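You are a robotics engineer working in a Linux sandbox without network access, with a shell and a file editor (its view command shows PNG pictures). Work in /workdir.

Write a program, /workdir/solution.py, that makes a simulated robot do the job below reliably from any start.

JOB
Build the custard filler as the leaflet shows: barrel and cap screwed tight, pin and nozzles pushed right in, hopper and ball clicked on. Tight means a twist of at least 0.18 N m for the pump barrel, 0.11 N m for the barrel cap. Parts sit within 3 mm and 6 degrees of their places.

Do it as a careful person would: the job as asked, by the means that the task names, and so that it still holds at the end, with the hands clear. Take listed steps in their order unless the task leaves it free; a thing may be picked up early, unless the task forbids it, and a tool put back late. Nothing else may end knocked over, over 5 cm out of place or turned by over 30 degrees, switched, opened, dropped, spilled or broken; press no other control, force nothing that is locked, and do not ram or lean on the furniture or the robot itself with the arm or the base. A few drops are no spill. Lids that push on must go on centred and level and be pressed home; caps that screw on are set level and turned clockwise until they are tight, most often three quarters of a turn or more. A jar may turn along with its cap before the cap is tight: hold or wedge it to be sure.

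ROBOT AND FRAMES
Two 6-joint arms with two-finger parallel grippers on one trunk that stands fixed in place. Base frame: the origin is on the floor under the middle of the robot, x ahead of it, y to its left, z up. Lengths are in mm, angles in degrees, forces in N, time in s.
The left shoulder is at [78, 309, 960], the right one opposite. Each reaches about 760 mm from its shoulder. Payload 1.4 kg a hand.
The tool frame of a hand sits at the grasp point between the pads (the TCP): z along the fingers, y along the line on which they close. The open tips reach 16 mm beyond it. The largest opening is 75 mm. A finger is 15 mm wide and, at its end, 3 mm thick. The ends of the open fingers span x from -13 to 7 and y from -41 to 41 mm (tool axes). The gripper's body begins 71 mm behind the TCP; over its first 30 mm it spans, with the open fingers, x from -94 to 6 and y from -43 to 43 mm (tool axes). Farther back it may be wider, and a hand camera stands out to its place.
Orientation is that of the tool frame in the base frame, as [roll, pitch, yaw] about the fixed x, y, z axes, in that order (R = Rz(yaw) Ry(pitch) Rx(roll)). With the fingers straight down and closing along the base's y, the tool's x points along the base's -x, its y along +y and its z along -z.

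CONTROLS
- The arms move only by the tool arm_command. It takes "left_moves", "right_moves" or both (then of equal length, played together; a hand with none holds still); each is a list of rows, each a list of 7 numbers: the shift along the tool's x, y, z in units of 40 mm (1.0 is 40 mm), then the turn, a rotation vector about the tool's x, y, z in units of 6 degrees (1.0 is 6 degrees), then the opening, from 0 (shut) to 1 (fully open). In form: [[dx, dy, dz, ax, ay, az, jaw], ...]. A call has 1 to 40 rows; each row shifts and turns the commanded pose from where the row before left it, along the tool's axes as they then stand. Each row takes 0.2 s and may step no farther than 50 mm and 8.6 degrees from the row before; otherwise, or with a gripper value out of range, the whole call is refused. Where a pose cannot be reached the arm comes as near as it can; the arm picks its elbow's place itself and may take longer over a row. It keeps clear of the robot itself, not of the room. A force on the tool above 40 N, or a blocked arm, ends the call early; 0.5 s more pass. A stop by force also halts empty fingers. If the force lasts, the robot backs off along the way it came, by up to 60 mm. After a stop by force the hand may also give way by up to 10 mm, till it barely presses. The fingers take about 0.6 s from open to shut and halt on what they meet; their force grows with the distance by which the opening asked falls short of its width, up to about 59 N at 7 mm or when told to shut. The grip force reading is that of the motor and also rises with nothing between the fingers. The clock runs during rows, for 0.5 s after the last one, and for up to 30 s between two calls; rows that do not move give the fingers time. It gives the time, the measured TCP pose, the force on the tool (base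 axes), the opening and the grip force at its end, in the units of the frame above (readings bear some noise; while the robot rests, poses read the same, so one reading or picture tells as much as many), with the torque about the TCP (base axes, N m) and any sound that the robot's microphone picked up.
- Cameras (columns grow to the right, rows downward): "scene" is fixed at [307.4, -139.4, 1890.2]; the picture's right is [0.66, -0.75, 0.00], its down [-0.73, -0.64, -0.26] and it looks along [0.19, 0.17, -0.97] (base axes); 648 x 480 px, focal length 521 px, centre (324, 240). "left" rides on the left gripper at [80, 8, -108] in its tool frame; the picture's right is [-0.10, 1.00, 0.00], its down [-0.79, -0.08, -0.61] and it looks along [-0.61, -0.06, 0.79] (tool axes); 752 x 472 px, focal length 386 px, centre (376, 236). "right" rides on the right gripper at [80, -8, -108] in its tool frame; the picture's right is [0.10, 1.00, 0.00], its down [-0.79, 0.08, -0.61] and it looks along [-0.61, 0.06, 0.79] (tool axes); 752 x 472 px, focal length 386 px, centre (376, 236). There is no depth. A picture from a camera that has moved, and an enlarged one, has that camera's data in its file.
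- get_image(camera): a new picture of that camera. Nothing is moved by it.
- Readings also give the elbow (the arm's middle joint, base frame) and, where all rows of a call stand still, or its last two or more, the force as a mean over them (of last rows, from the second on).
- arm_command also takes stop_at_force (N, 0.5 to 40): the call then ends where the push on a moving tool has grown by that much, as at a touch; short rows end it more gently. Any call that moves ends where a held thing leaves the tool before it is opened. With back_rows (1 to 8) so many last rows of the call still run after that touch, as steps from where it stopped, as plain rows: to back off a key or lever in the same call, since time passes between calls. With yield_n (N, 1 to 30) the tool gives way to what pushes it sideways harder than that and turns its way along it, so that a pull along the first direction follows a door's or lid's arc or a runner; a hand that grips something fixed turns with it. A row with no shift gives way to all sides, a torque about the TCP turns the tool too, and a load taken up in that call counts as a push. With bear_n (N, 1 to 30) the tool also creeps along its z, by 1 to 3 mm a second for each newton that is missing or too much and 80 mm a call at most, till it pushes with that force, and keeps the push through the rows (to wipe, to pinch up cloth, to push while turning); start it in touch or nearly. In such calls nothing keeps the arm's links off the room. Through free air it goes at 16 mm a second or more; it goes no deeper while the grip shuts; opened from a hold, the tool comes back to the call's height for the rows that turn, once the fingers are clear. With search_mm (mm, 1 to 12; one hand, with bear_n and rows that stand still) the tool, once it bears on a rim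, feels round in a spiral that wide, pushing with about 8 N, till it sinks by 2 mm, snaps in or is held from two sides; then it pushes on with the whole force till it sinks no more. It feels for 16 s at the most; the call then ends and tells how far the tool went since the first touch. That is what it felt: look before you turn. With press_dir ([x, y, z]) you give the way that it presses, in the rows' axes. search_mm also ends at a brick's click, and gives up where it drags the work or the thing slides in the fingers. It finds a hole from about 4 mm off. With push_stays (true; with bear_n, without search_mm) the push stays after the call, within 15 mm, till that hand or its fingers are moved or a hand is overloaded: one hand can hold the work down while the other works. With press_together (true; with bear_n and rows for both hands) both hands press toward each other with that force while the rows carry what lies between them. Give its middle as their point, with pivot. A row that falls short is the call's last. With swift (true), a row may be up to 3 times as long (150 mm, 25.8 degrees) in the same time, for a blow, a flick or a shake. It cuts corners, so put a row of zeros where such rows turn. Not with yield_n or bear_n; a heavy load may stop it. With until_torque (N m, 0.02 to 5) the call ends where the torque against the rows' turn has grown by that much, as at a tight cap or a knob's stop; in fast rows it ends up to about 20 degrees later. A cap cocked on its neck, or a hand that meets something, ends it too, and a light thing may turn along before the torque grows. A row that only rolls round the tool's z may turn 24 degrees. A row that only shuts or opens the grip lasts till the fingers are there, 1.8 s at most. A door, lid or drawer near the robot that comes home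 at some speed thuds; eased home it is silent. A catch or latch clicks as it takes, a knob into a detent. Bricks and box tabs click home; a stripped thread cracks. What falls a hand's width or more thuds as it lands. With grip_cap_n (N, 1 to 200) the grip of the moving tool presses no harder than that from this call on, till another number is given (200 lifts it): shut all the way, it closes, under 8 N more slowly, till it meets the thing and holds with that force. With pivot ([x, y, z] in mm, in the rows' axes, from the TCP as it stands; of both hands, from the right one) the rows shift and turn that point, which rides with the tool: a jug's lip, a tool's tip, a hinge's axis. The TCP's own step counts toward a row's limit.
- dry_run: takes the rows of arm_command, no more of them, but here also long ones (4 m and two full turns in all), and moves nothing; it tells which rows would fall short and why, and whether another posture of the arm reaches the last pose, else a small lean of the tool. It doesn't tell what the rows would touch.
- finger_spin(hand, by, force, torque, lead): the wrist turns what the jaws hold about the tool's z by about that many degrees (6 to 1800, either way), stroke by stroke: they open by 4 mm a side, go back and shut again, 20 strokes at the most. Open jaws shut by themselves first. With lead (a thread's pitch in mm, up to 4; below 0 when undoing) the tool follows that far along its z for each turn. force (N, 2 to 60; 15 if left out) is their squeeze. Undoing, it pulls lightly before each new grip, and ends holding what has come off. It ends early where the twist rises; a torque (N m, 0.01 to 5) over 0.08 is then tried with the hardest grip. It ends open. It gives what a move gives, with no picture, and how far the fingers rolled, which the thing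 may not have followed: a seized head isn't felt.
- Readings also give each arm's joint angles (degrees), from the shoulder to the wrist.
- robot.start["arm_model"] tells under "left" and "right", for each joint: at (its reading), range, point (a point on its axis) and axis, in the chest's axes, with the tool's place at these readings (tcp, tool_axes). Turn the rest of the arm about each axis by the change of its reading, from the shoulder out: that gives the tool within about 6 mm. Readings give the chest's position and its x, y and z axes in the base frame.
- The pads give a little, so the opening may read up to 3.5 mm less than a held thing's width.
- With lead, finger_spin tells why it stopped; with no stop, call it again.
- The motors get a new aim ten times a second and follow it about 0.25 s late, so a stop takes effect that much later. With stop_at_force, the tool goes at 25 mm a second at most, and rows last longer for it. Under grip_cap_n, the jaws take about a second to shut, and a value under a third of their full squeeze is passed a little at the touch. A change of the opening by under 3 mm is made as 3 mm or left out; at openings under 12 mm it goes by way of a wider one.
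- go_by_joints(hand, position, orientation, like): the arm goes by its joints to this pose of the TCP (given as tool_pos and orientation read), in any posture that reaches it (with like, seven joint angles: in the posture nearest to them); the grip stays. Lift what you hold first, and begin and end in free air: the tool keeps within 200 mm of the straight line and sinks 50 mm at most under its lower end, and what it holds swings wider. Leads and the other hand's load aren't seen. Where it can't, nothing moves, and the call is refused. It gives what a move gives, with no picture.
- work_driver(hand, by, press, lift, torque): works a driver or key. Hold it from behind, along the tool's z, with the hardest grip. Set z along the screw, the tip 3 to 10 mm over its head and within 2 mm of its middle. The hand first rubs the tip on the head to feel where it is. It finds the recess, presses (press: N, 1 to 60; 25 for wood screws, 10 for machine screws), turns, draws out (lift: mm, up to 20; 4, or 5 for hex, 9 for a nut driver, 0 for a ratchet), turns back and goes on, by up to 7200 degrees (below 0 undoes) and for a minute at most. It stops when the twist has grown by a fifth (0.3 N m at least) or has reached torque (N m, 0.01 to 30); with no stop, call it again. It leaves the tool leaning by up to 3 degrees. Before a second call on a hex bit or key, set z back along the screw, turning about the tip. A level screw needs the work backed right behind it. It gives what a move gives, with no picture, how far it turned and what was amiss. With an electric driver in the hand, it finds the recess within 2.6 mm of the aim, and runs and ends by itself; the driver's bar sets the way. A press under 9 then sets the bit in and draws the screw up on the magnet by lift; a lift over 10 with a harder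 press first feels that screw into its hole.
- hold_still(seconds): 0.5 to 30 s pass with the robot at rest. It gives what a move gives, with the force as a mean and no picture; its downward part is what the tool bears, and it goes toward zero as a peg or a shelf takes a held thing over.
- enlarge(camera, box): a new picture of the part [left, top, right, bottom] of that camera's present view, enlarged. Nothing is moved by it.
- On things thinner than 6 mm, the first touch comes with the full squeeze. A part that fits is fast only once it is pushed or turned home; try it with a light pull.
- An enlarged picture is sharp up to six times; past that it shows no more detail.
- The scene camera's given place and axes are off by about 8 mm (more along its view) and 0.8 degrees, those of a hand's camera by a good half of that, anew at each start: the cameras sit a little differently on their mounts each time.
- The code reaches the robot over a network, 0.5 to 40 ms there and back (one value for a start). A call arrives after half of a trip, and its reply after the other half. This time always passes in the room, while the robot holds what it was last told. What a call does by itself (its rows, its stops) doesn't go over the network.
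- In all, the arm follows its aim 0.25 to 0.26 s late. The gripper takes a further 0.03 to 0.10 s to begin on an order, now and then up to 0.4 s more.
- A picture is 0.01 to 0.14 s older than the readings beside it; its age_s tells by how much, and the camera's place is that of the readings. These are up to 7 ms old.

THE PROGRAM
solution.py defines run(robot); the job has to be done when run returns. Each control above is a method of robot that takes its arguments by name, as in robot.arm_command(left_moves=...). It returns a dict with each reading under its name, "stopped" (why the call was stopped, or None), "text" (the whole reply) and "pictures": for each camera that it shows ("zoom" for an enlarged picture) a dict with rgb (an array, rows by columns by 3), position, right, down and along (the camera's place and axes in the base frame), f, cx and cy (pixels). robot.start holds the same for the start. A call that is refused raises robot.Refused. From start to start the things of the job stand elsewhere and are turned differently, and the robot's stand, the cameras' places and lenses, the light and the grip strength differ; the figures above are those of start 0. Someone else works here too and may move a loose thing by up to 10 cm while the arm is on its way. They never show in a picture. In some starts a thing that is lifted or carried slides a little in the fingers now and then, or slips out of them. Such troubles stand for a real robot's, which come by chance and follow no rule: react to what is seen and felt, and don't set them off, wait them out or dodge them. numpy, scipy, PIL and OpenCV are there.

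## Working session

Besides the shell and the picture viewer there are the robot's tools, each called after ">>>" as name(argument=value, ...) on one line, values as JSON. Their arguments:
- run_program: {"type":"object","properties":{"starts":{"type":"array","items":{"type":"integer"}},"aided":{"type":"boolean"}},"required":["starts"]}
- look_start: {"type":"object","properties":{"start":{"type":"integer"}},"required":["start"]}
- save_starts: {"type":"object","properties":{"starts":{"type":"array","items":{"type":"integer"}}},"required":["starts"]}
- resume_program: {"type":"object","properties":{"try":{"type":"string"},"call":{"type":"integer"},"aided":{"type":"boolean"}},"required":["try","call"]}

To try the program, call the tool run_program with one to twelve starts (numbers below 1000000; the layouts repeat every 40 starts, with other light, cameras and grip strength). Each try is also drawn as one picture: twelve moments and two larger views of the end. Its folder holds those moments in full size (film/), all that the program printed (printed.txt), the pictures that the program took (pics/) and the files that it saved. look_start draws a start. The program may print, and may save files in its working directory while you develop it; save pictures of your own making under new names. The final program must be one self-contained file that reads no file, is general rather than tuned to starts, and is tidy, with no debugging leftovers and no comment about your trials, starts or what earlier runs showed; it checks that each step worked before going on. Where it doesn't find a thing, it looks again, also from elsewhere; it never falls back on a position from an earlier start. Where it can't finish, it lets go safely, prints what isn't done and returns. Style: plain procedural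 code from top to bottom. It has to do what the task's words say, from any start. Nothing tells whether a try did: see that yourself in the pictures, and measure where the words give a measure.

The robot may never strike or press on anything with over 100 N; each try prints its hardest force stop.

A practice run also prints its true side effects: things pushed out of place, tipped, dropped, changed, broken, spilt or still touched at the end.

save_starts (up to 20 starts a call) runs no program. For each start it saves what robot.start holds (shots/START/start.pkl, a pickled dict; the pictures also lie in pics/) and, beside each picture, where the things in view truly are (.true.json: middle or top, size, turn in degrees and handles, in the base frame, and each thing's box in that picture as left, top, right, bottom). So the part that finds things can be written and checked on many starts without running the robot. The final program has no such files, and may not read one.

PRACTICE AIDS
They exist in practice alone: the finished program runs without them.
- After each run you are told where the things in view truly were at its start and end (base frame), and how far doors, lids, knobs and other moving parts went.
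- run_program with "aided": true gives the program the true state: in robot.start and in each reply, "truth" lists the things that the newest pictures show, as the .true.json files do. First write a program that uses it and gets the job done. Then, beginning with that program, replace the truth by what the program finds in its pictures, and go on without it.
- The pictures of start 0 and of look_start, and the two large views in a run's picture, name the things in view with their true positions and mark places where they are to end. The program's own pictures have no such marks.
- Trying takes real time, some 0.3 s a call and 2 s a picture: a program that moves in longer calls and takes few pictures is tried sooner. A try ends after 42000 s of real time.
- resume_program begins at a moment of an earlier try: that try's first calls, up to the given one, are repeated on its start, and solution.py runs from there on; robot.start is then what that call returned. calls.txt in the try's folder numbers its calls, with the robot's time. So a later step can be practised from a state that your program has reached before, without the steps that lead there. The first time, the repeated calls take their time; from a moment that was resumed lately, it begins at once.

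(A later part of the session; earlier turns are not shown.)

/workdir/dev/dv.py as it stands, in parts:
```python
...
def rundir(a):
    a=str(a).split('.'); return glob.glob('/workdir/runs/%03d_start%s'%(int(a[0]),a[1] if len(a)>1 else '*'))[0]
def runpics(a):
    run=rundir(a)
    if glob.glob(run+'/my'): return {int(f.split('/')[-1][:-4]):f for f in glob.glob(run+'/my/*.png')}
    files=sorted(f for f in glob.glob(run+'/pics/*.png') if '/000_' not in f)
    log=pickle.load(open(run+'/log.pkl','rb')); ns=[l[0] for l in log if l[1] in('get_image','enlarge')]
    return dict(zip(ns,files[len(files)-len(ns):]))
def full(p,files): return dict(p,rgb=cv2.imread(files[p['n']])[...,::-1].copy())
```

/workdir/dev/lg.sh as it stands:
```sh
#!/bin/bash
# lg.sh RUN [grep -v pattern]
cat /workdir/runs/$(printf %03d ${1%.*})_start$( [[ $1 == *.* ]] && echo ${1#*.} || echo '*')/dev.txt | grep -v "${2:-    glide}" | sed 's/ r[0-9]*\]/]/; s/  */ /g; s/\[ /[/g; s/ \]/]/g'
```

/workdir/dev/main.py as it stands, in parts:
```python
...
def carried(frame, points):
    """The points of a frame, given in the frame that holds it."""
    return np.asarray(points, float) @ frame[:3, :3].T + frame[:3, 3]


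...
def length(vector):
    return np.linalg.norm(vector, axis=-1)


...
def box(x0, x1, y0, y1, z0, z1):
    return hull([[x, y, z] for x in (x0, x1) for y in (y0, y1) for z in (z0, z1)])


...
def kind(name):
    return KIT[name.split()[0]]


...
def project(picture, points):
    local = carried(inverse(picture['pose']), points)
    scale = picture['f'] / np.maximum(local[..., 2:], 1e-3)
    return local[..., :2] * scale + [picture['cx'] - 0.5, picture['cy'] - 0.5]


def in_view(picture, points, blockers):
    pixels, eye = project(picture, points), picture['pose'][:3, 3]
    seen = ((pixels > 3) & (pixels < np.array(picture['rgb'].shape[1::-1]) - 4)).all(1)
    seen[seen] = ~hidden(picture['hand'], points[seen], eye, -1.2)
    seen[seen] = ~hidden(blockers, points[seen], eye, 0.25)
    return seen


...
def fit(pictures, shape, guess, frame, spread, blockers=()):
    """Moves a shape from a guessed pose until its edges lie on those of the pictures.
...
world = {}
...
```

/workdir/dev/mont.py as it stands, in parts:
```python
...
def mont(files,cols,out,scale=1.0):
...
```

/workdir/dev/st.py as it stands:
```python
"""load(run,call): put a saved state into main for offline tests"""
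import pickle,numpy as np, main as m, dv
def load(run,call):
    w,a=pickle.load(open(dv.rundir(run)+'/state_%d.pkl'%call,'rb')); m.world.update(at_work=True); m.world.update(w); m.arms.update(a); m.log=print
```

```bash
cd /workdir/dev; ./lg.sh 65.15 "    glide\|fit body\|fit handle" | awk '/STATE handle/{f=1} f' | cut -c1-170 | head -75
```

```text
[864 1080s] STATE handle
[864 1080s] grasp pin right tilt 34 2.22 True
[868 1086s] fit pin [868] q 0.63 d [-1.7 -0.5 1.4 -0. 0.1 -0.]
[872 1090s] fit pin [872] q 0.59 d [-1.2 1.3 -1.1 0. 0.2 -0.1]
[874 1092s] pick miss [3.8 0.7 -0.3 -0.1 0.6 -0.]
[876 1094s] gap 24.7 for 17.5 [3.3 -0.3 -1. 0.3 0.6 -0.1]
[879 1096s] grasp pin right tilt 34 2.22 True
[883 1100s] fit pin [883] q 0.61 d [1.3 -1.2 1.3 -0. -0.2 -0.]
[887 1103s] fit pin [887] q 0.59 d [-1.6 0.9 -0.8 0. 0.3 0.]
[889 1105s] pick miss [5.2 1. 0.4 0.1 0.9 0.1]
[891 1107s] gap 24.7 for 17.5 [5.1 0.3 -0.4 0.5 1. -0.1]
[894 1110s] grasp pin right tilt 34 2.22 True
[898 1113s] fit pin [898] q 0.65 d [1.4 -1. 0.7 -0. -0.3 0.1]
[902 1116s] fit pin [902] q 0.58 d [-1.2 1.1 -0.9 0. 0.3 -0.1]
[904 1119s] pick miss [0.6 3. 0.2 -0.1 0.1 -0.4]
[906 1121s] gap 16.3 for 17.5 [-0.4 1.7 -0.2 0.3 -0. -0.6]
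[909 1123s] fit pin [909] q 0.17 d [0. 0. -0. 0. -0. 0.]
[909 1123s] fit pin [909] q 0.53 d [-1.1 0.3 0.6 -0.3 -0.2 -0.3]
[909 1123s] pinch pin [0.3 -1.1 0.3]
[913 1129s] fit pin [913] q 0.43 d [-0. 0. 0. 0. -0. -0.]
[913 1129s] fit pin [913] q 0.54 d [-0.4 0.3 0.7 0.1 -0.1 0.2]
[913 1129s] look pin [4.3 -105.2 19.8 0.7 0.4 0.8] verr [-0.5 1.1 -0.]
[919 1134s] fit pin [919] q 0.41 d [0. -0. 0. 0. -0. -0.]
[919 1134s] fit pin [919] q 0.54 d [-0.2 0.3 0.4 0. -0.1 0.1]
[919 1134s] look pin [-2.2 -47.3 0.8 0.4 0.1 0.2] verr [0.2 1.1 -0.1]
[924 1138s] fit pin [924] q 0.39 d [-0. 0. -0. 0. -0. -0.]
[924 1138s] fit pin [924] q 0.55 d [-0.1 0.3 0.1 -0. 0. 0.1]
[924 1138s] look pin [0.3 -52.8 -2.6 -0.6 -0.7 -0.] verr [-0.4 1.5 0.2]
[929 1141s] fit pin [929] q 0.39 d [0. -0. -0. 0. -0. -0.]
[929 1141s] fit pin [929] q 0.55 d [-0. 0.3 -0. -0. -0.1 0.1]
[929 1141s] look pin [0. -53.6 -0.4 -0.3 0. -0.1] verr [0.3 1.8 -0.5]
[930 1144s] dip 0.0 [-0.3 -35.6 -0.8 -0.5 -0.4 0.2]
[933 1145s] fit pin [933] q 0.43 d [0. 0. 0. 0. -0. -0.]
[933 1145s] fit pin [933] q 0.55 d [0.1 0.3 -0.4 0. -1. 0.2]
[933 1145s] look pin [-0. -36.1 -0.6 0.4 -0.3 -0.5] verr [0.7 1.2 0.5]
[933 1145s] STATE entered pin
[937 1157s] holding [1.4 4. 4.6 -0.6 -0. -0.2] [0.1 -0.1 30.8]
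[938 1162s] rock [1.7 -33.8 0.7 -0. -0.8 -0.2]
[941 1163s] fit pin [941] q 0.45 d [0. 0. 0. 0. -0. -0.]
[941 1163s] fit pin [941] q 0.54 d [-0. 0.2 0.2 0. 0.4 0.2]
[941 1163s] look pin [0.3 -36. 0.4 -0.6 -0.5 0.3] verr [0.8 1.4 0.3]
[941 1163s] PUSH 4 [0.3 -36. 0.4 -0.6 -0.5 0.3] [-3.91 0.24 0.95] 24.0
[941 1163s] TRUTH body [496.0, 28.0, 855.0] -91.0 0 [('pivot pin', [-1, -40, 194], 1, 88)]
[942 1168s] rock [1. -33.2 0.5 -0. -0.4 0.]
[945 1169s] fit pin [945] q 0.43 d [0. -0. 0. 0. -0. -0.]
[945 1169s] fit pin [945] q 0.53 d [0. 0.2 0. -0. 0.2 0.1]
[945 1169s] look pin [0.2 -34. 0.3 -0.2 -0.3 0.1] verr [0.8 0.4 0.2]
[945 1169s] PUSH 8 [0.2 -34. 0.3 -0.2 -0.3 0.1] [-6.58 -0.29 0.14] 51.0
[945 1169s] TRUTH body [496.0, 28.0, 855.0] -91.0 0 [('pivot pin', [-1, -37, 194], 1, 89)]
[946 1174s] rock [1.4 -20.4 0.9 1.8 -0.3 -1.3]
[949 1175s] fit pin [949] q 0.40 d [0. 0. 0. 0. -0. -0.]
[949 1175s] fit pin [949] q 0.51 d [0. 0.1 -0.1 0.3 0.8 0.5]
[949 1175s] fit pin [949] q 0.52 d [0.1 0. -0.2 0.6 0.8 0.9]
[949 1175s] fit pin [949] q 0.51 d [0. 0. -0.1 0.6 0.8 1.]
[949 1175s] look pin [0.5 -21.2 0.4 0.7 -0.3 -1.3] verr [0.7 1.1 -0.4]
[949 1175s] PUSH 12 [0.5 -21.2 0.4 0.7 -0.3 -1.3] [-8.72 0.51 -2.14] 71.0
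[949 1175s] TRUTH body [496.0, 28.0, 855.0] -91.0 0 [('pivot pin', [0, -25, 195], 0, 90)]
[950 1180s] rock [1.9 -4.7 1. 2.2 -0.4 -1.7]
[953 1181s] fit pin [953] q 0.43 d [0. 0. 0. 0. -0. -0.]
[953 1181s] fit pin [953] q 0.53 d [0.2 0.1 -0.1 -0.1 1.8 -0.]
[953 1181s] look pin [0.6 -5.6 0.4 0.4 -0.4 -0.6] verr [0.8 1.7 -0.5]
[953 1181s] PUSH 16 [0.6 -5.6 0.4 0.4 -0.4 -0.6] [-12.57 2.02 -3.16] 96.0
[953 1181s] TRUTH body [496.0, 28.0, 855.0] -91.0 0 [('pivot pin', [0, -10, 195], 1, 90)]
[957 1186s] pick miss [-6.7 8.1 -4.7 -1. -1. -0.4]
[959 1188s] gap 0.0 for 17.5 [-6.9 6.4 -4.8 -0.4 -1.1 -0.6]
[959 1188s] TROUBLE the pin has left the fingers 
[959 1188s] STATE trouble
[974 1212s] look pin 
[974 1212s] fit pin [974] q 0.57 d [-1.1 -7.8 -0.8 4.3 0.3 -2.4]
[974 1212s] SEATED pin 0.57 [-1.4 -7.8 -1.3 4.3 0.3 -2.4] verr [0.3 -0.4 0.7]
[979 1216s] look pin 
[979 1216s] fit pin [979] q 0.57 d [-2. -8. -0.6 3.8 0.4 -3.3]
[979 1216s] SEATED pin 0.57 [-2.4 -7.9 -1. 3.8 0.4 -3.3] verr [-0.6 -0.6 0.8]
[979 1216s] TROUBLE the pin does not sit right 
[979 1216s] STATE trouble
```

```bash
cd /workdir/dev; python3 show.py 65.18 3 0.62 1002r 1006r 1028r 1038r 1062r 1083r; grep -n "'pin': dict(pinches" src_v1*/f_planning.py src_v*/*.py | sort -u | cut -c1-200
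```

```text
src_v10/f_planning.py:29:    'pin': dict(pinches=[(0, 0.5, -4.5)], steepest=34, width=17.5, squeeze=60, entry=42, drop=14, fit='push'),
src_v11/f_planning.py:29:    'pin': dict(pinches=[(0, 0.5, -4.5)], steepest=34, width=17.5, squeeze=60, entry=42, drop=14, fit='push'),
src_v12/f_planning.py:29:    'pin': dict(pinches=[(0, 0.5, -4.5)], steepest=34, width=17.5, squeeze=60, entry=42, drop=14, fit='push'),
src_v6/f_planning.py:26:    'pin': dict(pinches=[(0, 0.5, -4.5)], steepest=34, width=17.5, squeeze=60, entry=42, drop=14, fit='push'),
src_v7/f_planning.py:27:    'pin': dict(pinches=[(0, 0.5, -4.5)], steepest=34, width=17.5, squeeze=60, entry=42, drop=14, fit='push'),
src_v8/f_planning.py:27:    'pin': dict(pinches=[(0, 0.5, -4.5)], steepest=34, width=17.5, squeeze=60, entry=42, drop=14, fit='push'),
src_v9/f_planning.py:27:    'pin': dict(pinches=[(0, 0.5, -4.5)], steepest=34, width=17.5, squeeze=60, entry=42, drop=14, fit='push'),
```

View /workdir/view/m.png

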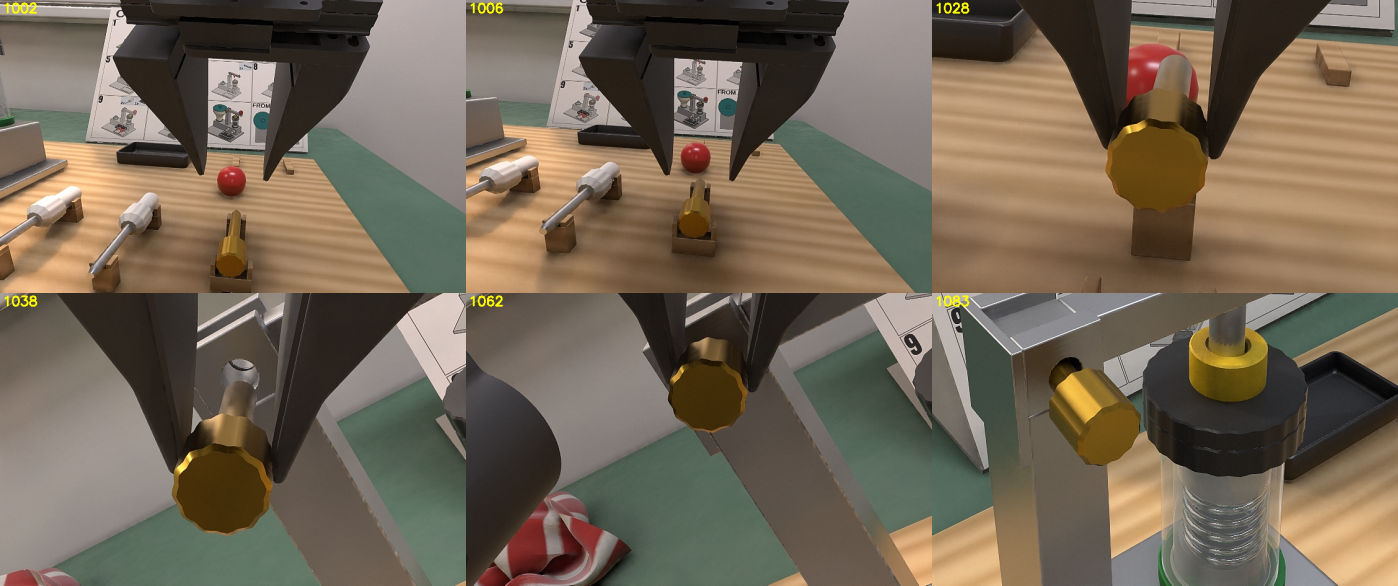

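```bash
cd /workdir/dev; cat > t26.py <<'E'
import st, sys, pickle, glob, numpy as np, main as m, dv, cv2
from main import *
import wrap
ims=[]
def cr(y0,y1,top): return [box(-12.4,12.4,y0,y1,-20,top)]
for run,ns in (('65.18',(1002,1006)),('65.15',(868,)),):
    d=dv.rundir(run); F=pickle.load(open(d+'/fits.pkl','rb')); files=dv.runpics(run)
    for f in F:
        if f[1]=='pin' and f[5] is not None and f[0][0]['n'] in ns:
            p=dv.full(f[0][0],files); at=f[7]; u=project(p,carried(at,[0,-8,-5])).astype(int)
            s=5; x0,y0=u[0]-50,max(u[1]-50,0); im=np.ascontiguousarray(cv2.resize(p['rgb'][y0:y0+100,x0:x0+100,::-1],None,fx=s,fy=s,interpolation=cv2.INTER_CUBIC))
            for y,c in ((-16,(0,0,255)),(-12,(0,255,0)),(-8,(255,0,0))):
                for z in (0,-4,-20):
                    for x in (-12.4,12.4):
                        q=(project(p,carried(at,[x,y,z]))-[x0,y0]+0.5)*s-0.5; cv2.circle(im,tuple(q.astype(int)),2,c,-1)
            ims.append(im[::-1,::-1])
run='65.18'; st.load(run,75); d=dv.rundir(run); F=pickle.load(open(d+'/fits.pkl','rb')); files=dv.runpics(run)
pics=[dv.full(p,files) for p in next(f for f in F if f[5] is None)[0]]
at=world['loose']['pin']
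for p in sorted([p for p in pics if in_view(p,carried(at,kind('pin')['skin']),[]).mean()>0.8],key=lambda p:length(p['pose'][:3,3]-at[:3,3]))[:3]:
    a,q=fit([p],kind('pin')['shape'],at,at,[3,3,3,0,0,2]); u=project(p,carried(a,[0,0,-5])).astype(int)
    s=5; x0,y0=max(u[0]-50,0),max(u[1]-50,0); im=np.ascontiguousarray(cv2.resize(p['rgb'][y0:y0+100,x0:x0+100,::-1],None,fx=s,fy=s,interpolation=cv2.INTER_CUBIC))
    for y,c in ((-16,(0,0,255)),(-12,(0,255,0)),(-8,(255,0,0))):
        for z in (0,-4,-20):
            for x in (-12.4,12.4):
                q=(project(p,carried(a,[x,y,z]))-[x0,y0]+0.5)*s-0.5; cv2.circle(im,tuple(q.astype(int)),2,c,-1)
    ims.append(im[::-1,::-1])
dv.mont(ims,3,'/workdir/view/m.png',1)
E
python3 t26.py; grep -h "gap .* for 17.5" ../runs/0[56]*/dev.txt | sed 's/  */ /g' | cut -c1-90 | tail -22
```

```text
[1069 1302s r2121] gap 27.0 for 17.5 [-1.8 0.3 -0.9 -0.1 -0.3 -0.3]
[1084 1315s r2141] gap 27.0 for 17.5 [ 1.9 -0.6 -0.3 -0.3 -0.1 -0. ]
[1102 1332s r2165] gap 27.0 for 17.5 [ 2.4 0.2 0. -0.2 0.3 0. ]
[1117 1345s r2185] gap 27.0 for 17.5 [ 1. 0.6 0.7 -0.2 0.3 -0.1]
[1132 1359s r2207] gap 27.0 for 17.5 [ 3.1 0.8 2.8 -0.3 0.3 -0.1]
[1147 1372s r2228] gap 27.0 for 17.5 [ 1.8 -0.2 0.4 -0.1 0.2 -0. ]
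[1162 1386s r2249] gap 27.0 for 17.5 [ 0.9 -0. -0.3 -0. -0.3 -0.2]
[1177 1399s r2272] gap 27.0 for 17.5 [ 1.8 0.2 1.1 -0.2 0.2 0.1]
[1192 1412s r2293] gap 27.0 for 17.5 [-1.2 0.4 -0.7 -0.3 -0.1 -0.1]
[1210 1429s r2317] gap 27.0 for 17.5 [ 0.2 -0.5 -1.3 -0.4 -0.1 0.4]
[1225 1442s r2340] gap 27.0 for 17.5 [ 0.7 -0.1 -0.3 -0.3 0.3 0.3]
[1240 1456s r2360] gap 27.0 for 17.5 [-0.8 0.5 -0.4 -0.1 -0. -0.2]
[1255 1473s r2399] gap 22.0 for 17.5 [ 3.7 1.6 -1.3 -0.6 0.7 -1.1]
[1270 1486s r2419] gap 16.7 for 17.5 [ 6.5 0.2 2.9 -0.4 1.1 0.6]
[920 1153s r1790] gap 24.8 for 17.5 [ 0.8 0.6 0.1 0.8 0.1 -0.7]
[935 1167s r1808] gap 16.4 for 17.5 [-0.3 1.8 -0.9 0.5 -0. -0.7]
[988 1236s r2072] gap 16.5 for 17.5 [ 4.2 4.5 1.4 -0.2 0.1 -0.3]
[1010 1222s r1858] gap 24.8 for 17.5 [ 0.9 -0.7 -0.3 0. 0.3 -0.2]
[1025 1236s r1875] gap 16.3 for 17.5 [-1.7 0.1 0.1 0.2 -0.2 -0.2]
[1068 1296s r2135] gap 0.0 for 17.5 [-10.1 7.8 -6.9 -1.2 -1.4 -0.1]
[1103 1342s r2208] gap 26.9 for 17.5 [-0.4 0.3 0.6 -0.1 -0. -0.3]
[1118 1356s r2229] gap 16.7 for 17.5 [ 3.5 0.1 3.6 -0.8 0.6 -0.8]
```

View /workdir/view/m.png

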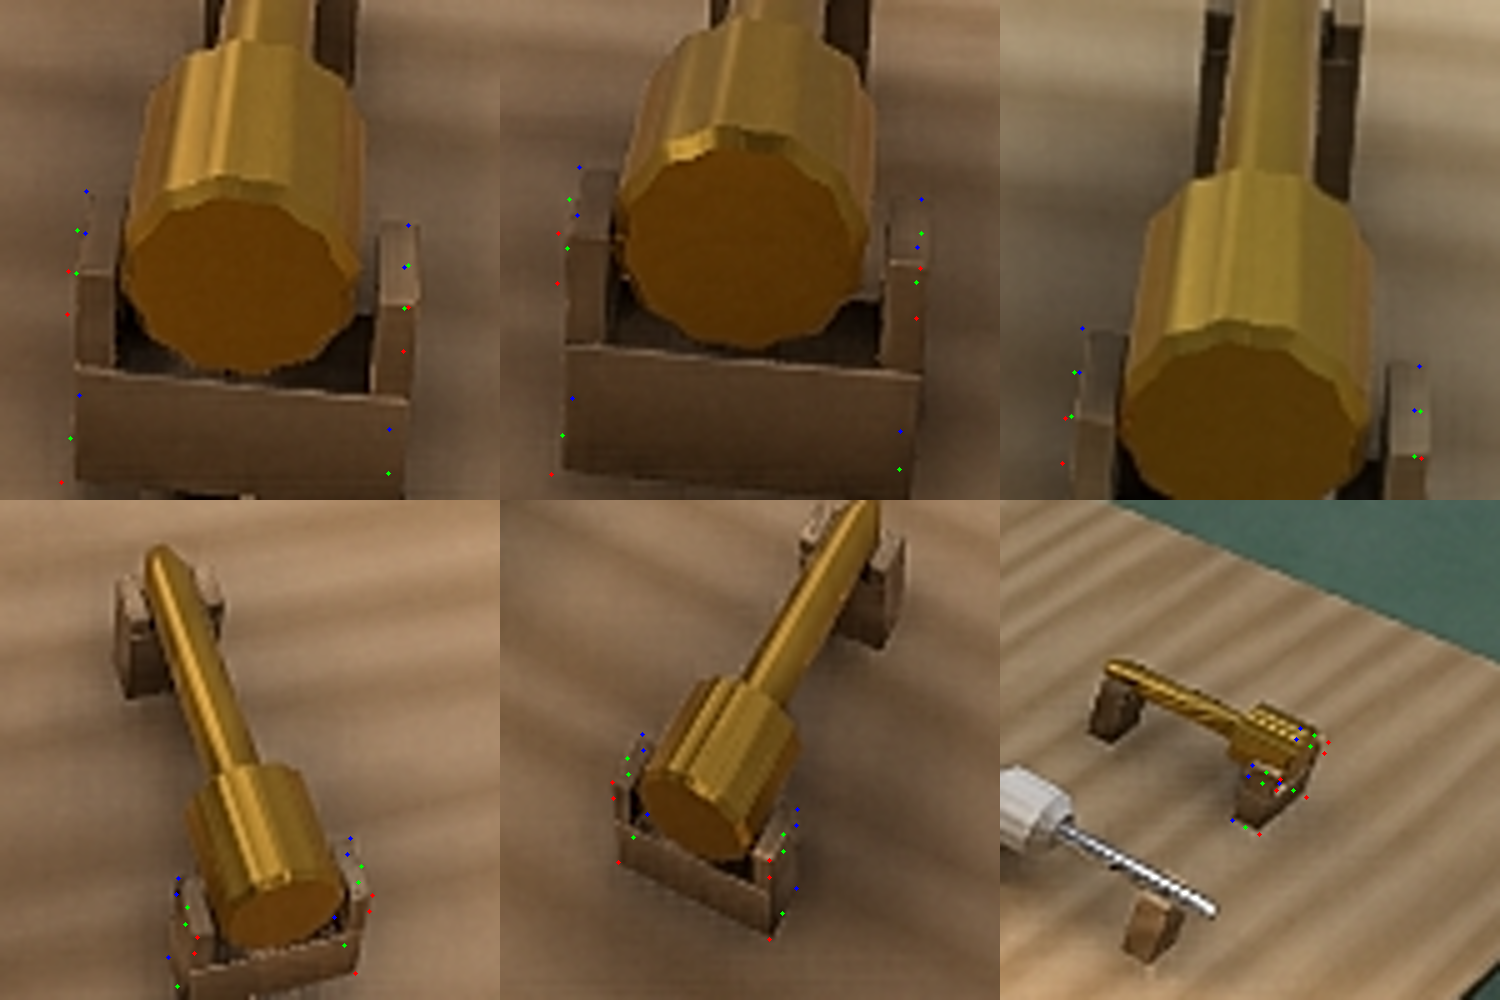

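```bash
cd /workdir/dev; ./lg.sh 65.15 "  fit" | awk '/STATE handle/{f=1} f' | cut -c1-170 | sed -n '1,18p'; echo; ./lg.sh 65.15 "  fit" | awk '/PUSH 16/{f=1} f' | cut -c1-170 | sed -n '1,7p';  ./lg.sh 65.18 "  fit" | awk '/PUSH 16/{f=1} f' | cut -c1-170 | sed -n '1,7p'; echo; ./lg.sh 65.16 "  fit\|TRUTH\|look" | awk '/entered pin/{f=1} f' | cut -c1-170 | sed -n '1,26p'; grep -h "pick miss" ../runs/065*/dev.txt | sed 's/.*pick miss \[//; s/\]//' | awk '{printf "%s,%s,%s  ", $1,$2,$3} END{print ""}'
```

```text
[864 1080s] STATE handle
[864 1080s] grasp pin right tilt 34 2.22 True
[870 1088s] glide [0.3 2.3 0.6 -2.2 0.7 0.7] err [-0.31 0.19 -0.56 0.9 -0.17 -0.36] aim-read [-0.15 1.08 0.71 -1.31 0.04 -0.02] L
[873 1091s] glide [-0.1 3.7 0.6 -3.6 0. -0.1] err [-0.09 0. -0.55 1.08 0.02 -0.05] aim-read [-0.07 0.99 0.44 -0.68 -0.08 -0.11] 
[874 1092s] pick miss [3.8 0.7 -0.3 -0.1 0.6 -0.]
[876 1094s] gap 24.7 for 17.5 [3.3 -0.3 -1. 0.3 0.6 -0.1]
[879 1096s] glide [0. -7. -2.2 9.3 0. 0.] err [-0.16 1.12 1.1 -1. -0. 0.03] aim-read [-0.22 -0.37 0.3 -0.4 -0.11 -0.12] 
[879 1096s] grasp pin right tilt 34 2.22 True
[885 1102s] glide [-0. 2.2 0.9 -2.6 0.3 0.8] err [-0.05 0.47 -0.19 0.13 -0.11 -0.24] aim-read [-0.41 1.45 0.8 -1.63 0.02 -0.08] L
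[888 1104s] glide [0.1 3.9 1. -4.2 -0. -0.1] err [-0.11 0.3 -0.42 0.58 -0.02 -0.21] aim-read [-0.29 1.52 0.47 -1.12 -0.2 -0.3] 
[889 1105s] pick miss [5.2 1. 0.4 0.1 0.9 0.1]
[891 1107s] gap 24.7 for 17.5 [5.1 0.3 -0.4 0.5 1. -0.1]
[894 1110s] glide [0. -7. -2.2 9.3 0. 0.] err [-0.03 1.72 0.35 -1.15 -0. 0.01] aim-read [-0.09 0.23 -0.45 -0.55 -0.1 -0.19] 
[894 1110s] grasp pin right tilt 34 2.22 True
[900 1116s] glide [0. 2.4 0.6 -2.8 0.4 0.6] err [0.04 -0.2 -0.03 0.22 -0.23 0.] aim-read [-0.37 1.02 0.86 -1.47 -0.11 0.04] L
[903 1118s] glide [0.3 3.3 1. -4.1 -0. 0.3] err [-0.59 -0.17 0.15 0.13 -0.24 -0.21] aim-read [-0.43 0.96 1.04 -1.46 -0.35 -0.18] 
[904 1119s] pick miss [0.6 3. 0.2 -0.1 0.1 -0.4]
[906 1121s] gap 16.3 for 17.5 [-0.4 1.7 -0.2 0.3 -0. -0.6]

[953 1181s] PUSH 16 [0.6 -5.6 0.4 0.4 -0.4 -0.6] [-12.57 2.02 -3.16] 96.0
[953 1181s] TRUTH body [496.0, 28.0, 855.0] -91.0 0 [('pivot pin', [0, -10, 195], 1, 90)]
[957 1186s] glide [0.8 -2.2 3.4 -1.3 0.8 0.6] err [-0.13 0.49 0.99 -0.13 -0.11 0.32] aim-read [0.03 -1. 1.89 -1.71 0.01 0.36] 
[957 1186s] pick miss [-6.7 8.1 -4.7 -1. -1. -0.4]
[959 1188s] gap 0.0 for 17.5 [-6.9 6.4 -4.8 -0.4 -1.1 -0.6]
[959 1188s] TROUBLE the pin has left the fingers 
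[959 1188s] STATE trouble
[1062 1289s] PUSH 16 [0.7 -8.3 0.4 -0.5 -0.3 -0.3] [-14.53 0.47 -1.79] 101.0
[1062 1289s] TRUTH body [504.0, 34.0, 855.0] -89.0 0 [('pivot pin', [1, -12, 194], 0, 89)]
[1066 1294s] glide [0.7 -2.3 3.8 -1.5 0.8 0.5] err [0.09 -0.01 0.61 -0.05 0.13 0.11] aim-read [0.48 -1.08 1.18 -1.16 0.67 0.6] 
[1066 1294s] pick miss [-3.6 2.8 -1.1 -0.4 -0.3 -0.1]
[1068 1296s] gap 0.0 for 17.5 [-10.1 7.8 -6.9 -1.2 -1.4 -0.1]
[1068 1296s] TROUBLE the pin has left the fingers 
[1068 1296s] STATE trouble

[962 1192s] STATE entered pin
[965 1202s] glide [-0.1 6. 2.1 -7.7 0.2 0.2] err [-0.08 0.33 0.31 0.37 0.03 -0.08] aim-read [0.26 0.96 0.23 0.04 0.77 0.31] 
[966 1205s] holding [11.9 -2.4 4.6 0.3 1.6 -0.4] [-1.5 -0.2 29.]
[967 1209s] rock [0.9 -33.4 -0.3 0.4 -0.2 -0.2]
[970 1210s] PUSH 4 [0.2 -36. -0.3 0.4 -0.1 0.1] [-4.12 -0.21 0.49] 31.0
[971 1215s] rock [1.2 -34.5 0.1 0.4 -0.2 0.]
[974 1216s] PUSH 8 [0.4 -35.7 -0.2 0.3 -0.3 0.2] [-9.42 -0.65 -0.29] 59.0
[975 1222s] rock [1. -27. 0.6 1.6 0.1 -0.5]
[978 1223s] PUSH 12 [0.4 -27.9 0.1 0.1 0. 0.6] [-10.02 1.5 -1.84] 82.0
[979 1228s] rock [1.7 -9.5 1.2 3.2 0.5 -1.6]
[982 1229s] PUSH 16 [0.8 -10. 0.5 0.7 0.7 0.2] [-9.81 2.88 -2.64] 102.0
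[986 1234s] glide [0.7 -2.2 3.5 -1.3 0.7 0.6] err [-0.66 -0.27 0.41 -0.05 -0.3 -0.21] aim-read [-0.31 -1.07 -0.13 -0.33 -0.13 0.01] 
[986 1234s] pick miss [3.5 4.7 1. -0.2 0.1 -0.2]
[988 1236s] gap 16.5 for 17.5 [4.2 4.5 1.4 -0.2 0.1 -0.3]
[989 1240s] rock [-2.1 -10.6 1.7 0.4 0.4 0.5]
[992 1242s] PUSH 4 [-1.6 -9.5 -0.3 -0.3 0.5 -1.8] [-5.33 -0.48 0.01] 30.0
[993 1246s] rock [0.9 -7.1 -0.1 0.3 -0.1 -0.2]
[996 1248s] PUSH 8 [-0.5 -9. -0.2 -0.4 0.1 -0.4] [-8.26 0.61 0.26] 58.0
[997 1252s] rock [1.3 -0. 2. 1.4 0.1 -0.8]
[1000 1254s] PUSH 12 [-0.7 1.8 -1.5 -7.7 -0.2 4.4] [-9.97 1.62 -1.23] 79.0
[1001 1259s] rock [3.1 8.9 -1. 0.2 0.3 -0.2]
[1004 1260s] PUSH 16 [-0.7 3.3 -1.1 -0.6 0.4 1.1] [-14.91 0.18 1.07] 111.0
[1005 1265s] rock [-0.3 4.2 -1. -0.6 0.4 0.8]
[1008 1266s] PUSH 20 [-0.4 2.6 -0.8 -0.3 0.5 1.1] [-19.59 0.64 0.5] 132.0
[1011 1272s] glide [0. -5. -1.2 6.2 0. 0.] err [0.15 -0.24 0.29 0.05 0.11 0.05] aim-read [0.2 -0.79 -0.51 0.65 0.28 0.01] 
[1015 1279s] glide [2.4 -4.8 7.2 -2.2 2.1 1.2] err [-0.43 -0.29 0.56 0.17 0.36 -0.28] aim-read [-0.08 -1.09 0.03 -0.11 0.54 -0.06] 
0.4,0.1,0.6  1.7,1.,-0.6  -2.3,-0.3,-0.2  8.,1.,1.6  -0.3,0.8,0.  1.3,0.4,0.  -0.4,0.,-1.1  2.8,1.1,-1.4  -1.1,-0.9,-2.3  -0.8,-0.2,-1.9  3.,0.1,1.3  -0.8,-1.4,-2.2  -1.4,-1.,-3.4  1.1,-0.8,-1.  -1.9,0.9,-3.2  -1.4,-0.7,-2.  -0.5,-1.3,-1.2  -2.2,0.4,-1.6  -3.5,-2.5,-0.7  0.4,-1.7,-0.6  0.3,0.4,-0.1  1.6,0.6,-0.3  -8.8,1.2,-1.4  1.3,0.5,0.4  1.8,-2.3,-0.6  -1.8,-1.9,-3.  1.8,-1.1,-0.  -0.9,-1.4,-1.3  -2.8,-2.1,-3.  3.1,-0.4,2.4  -1.6,-2.8,-2.6  3.,-1.2,2.1  1.1,-2.5,-0.1  -3.,-4.,-2.6  -0.3,1.4,0.3  -0.8,0.1,0.5  -0.9,-1.,-0.8  -0.1,0.6,-0.1  -0.,-1.,-0.1  0.8,1.2,-0.7  1.,1.2,0.4  0.2,0.4,0.  0.2,1.,-0.4  2.1,-0.1,-0.6  0.5,0.3,-1.1  -0.2,-1.9,0.3  -0.9,-0.7,-0.7  0.6,0.2,0.5  -2.1,-2.9,0.2  3.2,0.4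,3.7  -1.5,-2.2,0.5  -4.5,-0.9,-0.6  -4.4,-1.2,-1.6  -4.6,-0.5,0.6  -4.9,0.6,-1.8  -4.9,-1.6,-1.  -4.,0.4,0.5  -2.3,-1.5,-1.2  -5.9,-0.,0.4  -6.6,-2.1,-0.5  1.2,-0.5,0.4  2.2,0.3,-0.3  1.,-1.,-0.  -0.6,-2.2,-0.  4.,3.7,3.  7.6,5.3,4.3  0.7,-0.9,1.2  -2.2,-2.4,-1.3  1.,-1.1,0.1  3.5,-0.6,3.2  -2.9,0.5,-0.5  -5.,-2.2,-1.7  -3.5,1.2,-0.9  0.,-1.4,-0.8  -1.2,-0.2,0.5  1.1,-0.,0.1  1.9,2.8,0.3  3.8,0.7,-0.3  5.2,1.,0.4  0.6,3.,0.2  -6.7,8.1,-4.7  3.1,0.2,3.3  -1.3,-0.4,-0.9  2.,-0.1,2.  -1.7,0.7,-1.6  0.9,0.9,1.3  -1.1,0.5,-0.6  1.6,-1.7,0.4  2.2,0.2,1.1  1.4,0.6,1.2  3.1,0.8,3.1  1.7,-0.7,0.9  0.8,-0.7,0.4  1.5,-0.5,1.6  -1.,0.,-0.4  0.4,-2.4,-0.1  0.7,-1.,1.1  -1.3,0.6,0.4  0.8,-0.8,-0.9  4.8,-1.,3.7  3.4,2.2,0.8  0.9,0.9,-0.3  0.,0.8,0.4  0.8,0.4,-0.1  1.4,-1.2,-0.1  1.5,-0.4,-0.5  2.8,-0.2,1.3  -1.4,-0.8,-1.4  6.5,0.6,2.9  -2.4,-0.4,-2.  0.5,-1.1,-0.3  -2.6,-1.9,-1.7  -3.6,-0.8,-1.2  -0.8,0.2,0.7  -2.1,0.7,-1.  -2.5,0.2,-0.8  4.8,3.5,3.5  -1.5,1.4,0.1  0.6,-0.6,0.8  -0.4,0.8,-0.3  -0.3,0.,-0.4  13.2,3.5,5.3  -1.5,1.9,1.1  -0.7,2.6,1.3  -1.1,1.7,0.6  -0.6,2.2,1.1  -0.2,2.3,1.4  -2.2,1.9,1.2  1.3,3.6,1.2  -0.7,3.5,1.2  1.1,3.6,2.8  5.6,4.6,3.9  1.3,3.1,0.3  0.3,1.8,0.1  1.3,0.7,-0.1  1.2,3.8,-0.2  0.3,4.1,-0.8  3.5,4.7,1.  0.2,-2.,1.  0.1,0.7,1.  0.1,-1.4,0.3  0.9,0.5,-0.8  -0.4,-0.1,-0.1  0.,1.4,-0.6  0.7,-0.5,-0.4  0.9,0.8,0.3  0.8,-1.4,-0.1  0.5,-0.7,-0.4  2.5,-1.,0.3  3.3,0.9,3.4  0.3,0.9,0.2  -1.5,0.3,-0.4  -1.9,-0.6,-2.1  -2.6,-1.5,-2.9  -1.6,0.7,-1.1  -0.3,-1.4,-1.9  -3.3,-1.3,-1.8  -1.5,-0.1,-1.7  -1.6,-0.4,-1.7  -0.4,-1.,-1.7  -2.2,-1.,-2.1  -0.1,0.1,-0.7  -0.7,-1.1,-1.1  -0.9,-0.3,-1.1  -0.5,0.6,-0.2  -0.7,0.3,-1.  -1.1,-0.1,-1.3  -0.6,1.2,-1.3  -0.3,0.8,0.5  -0.7,-0.2,-1.4  -1.7,1.1,-0.9  -1.7,-0.8,0.4  -1.7,0.1,-2.2  0.4,0.4,-0.5  -0.8,-0.3,-0.9  -1.,-0.4,-0.8  -2.7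,-0.6,-0.8  -1.6,0.1,-0.6  -2.1,-0.9,-1.6  -0.4,-0.1,1.2  -1.4,-0.3,-2.  -0.9,-0.4,-1.  0.5,-0.5,-0.6  0.7,-0.3,-0.  1.,-0.3,0.5  0.1,-1.5,0.7  1.5,-1.,1.3  -4.4,0.3,-3.7  -4.,0.4,-2.5  0.2,-1.7,-0.2  2.4,0.3,2.9  -3.9,-0.7,-4.  4.6,1.,3.  -2.9,-1.5,-3.1  -0.2,-1.3,-0.5  -4.5,0.,-1.6  -2.,-1.2,-2.5  -7.,-2.3,-1.8  1.7,1.4,0.6  1.,1.9,-0.8  0.8,-0.8,0.2  -0.9,0.4,0.2  -3.6,2.8,-1.1  -0.4,0.3,0.4  4.2,-0.2,4.2  
```

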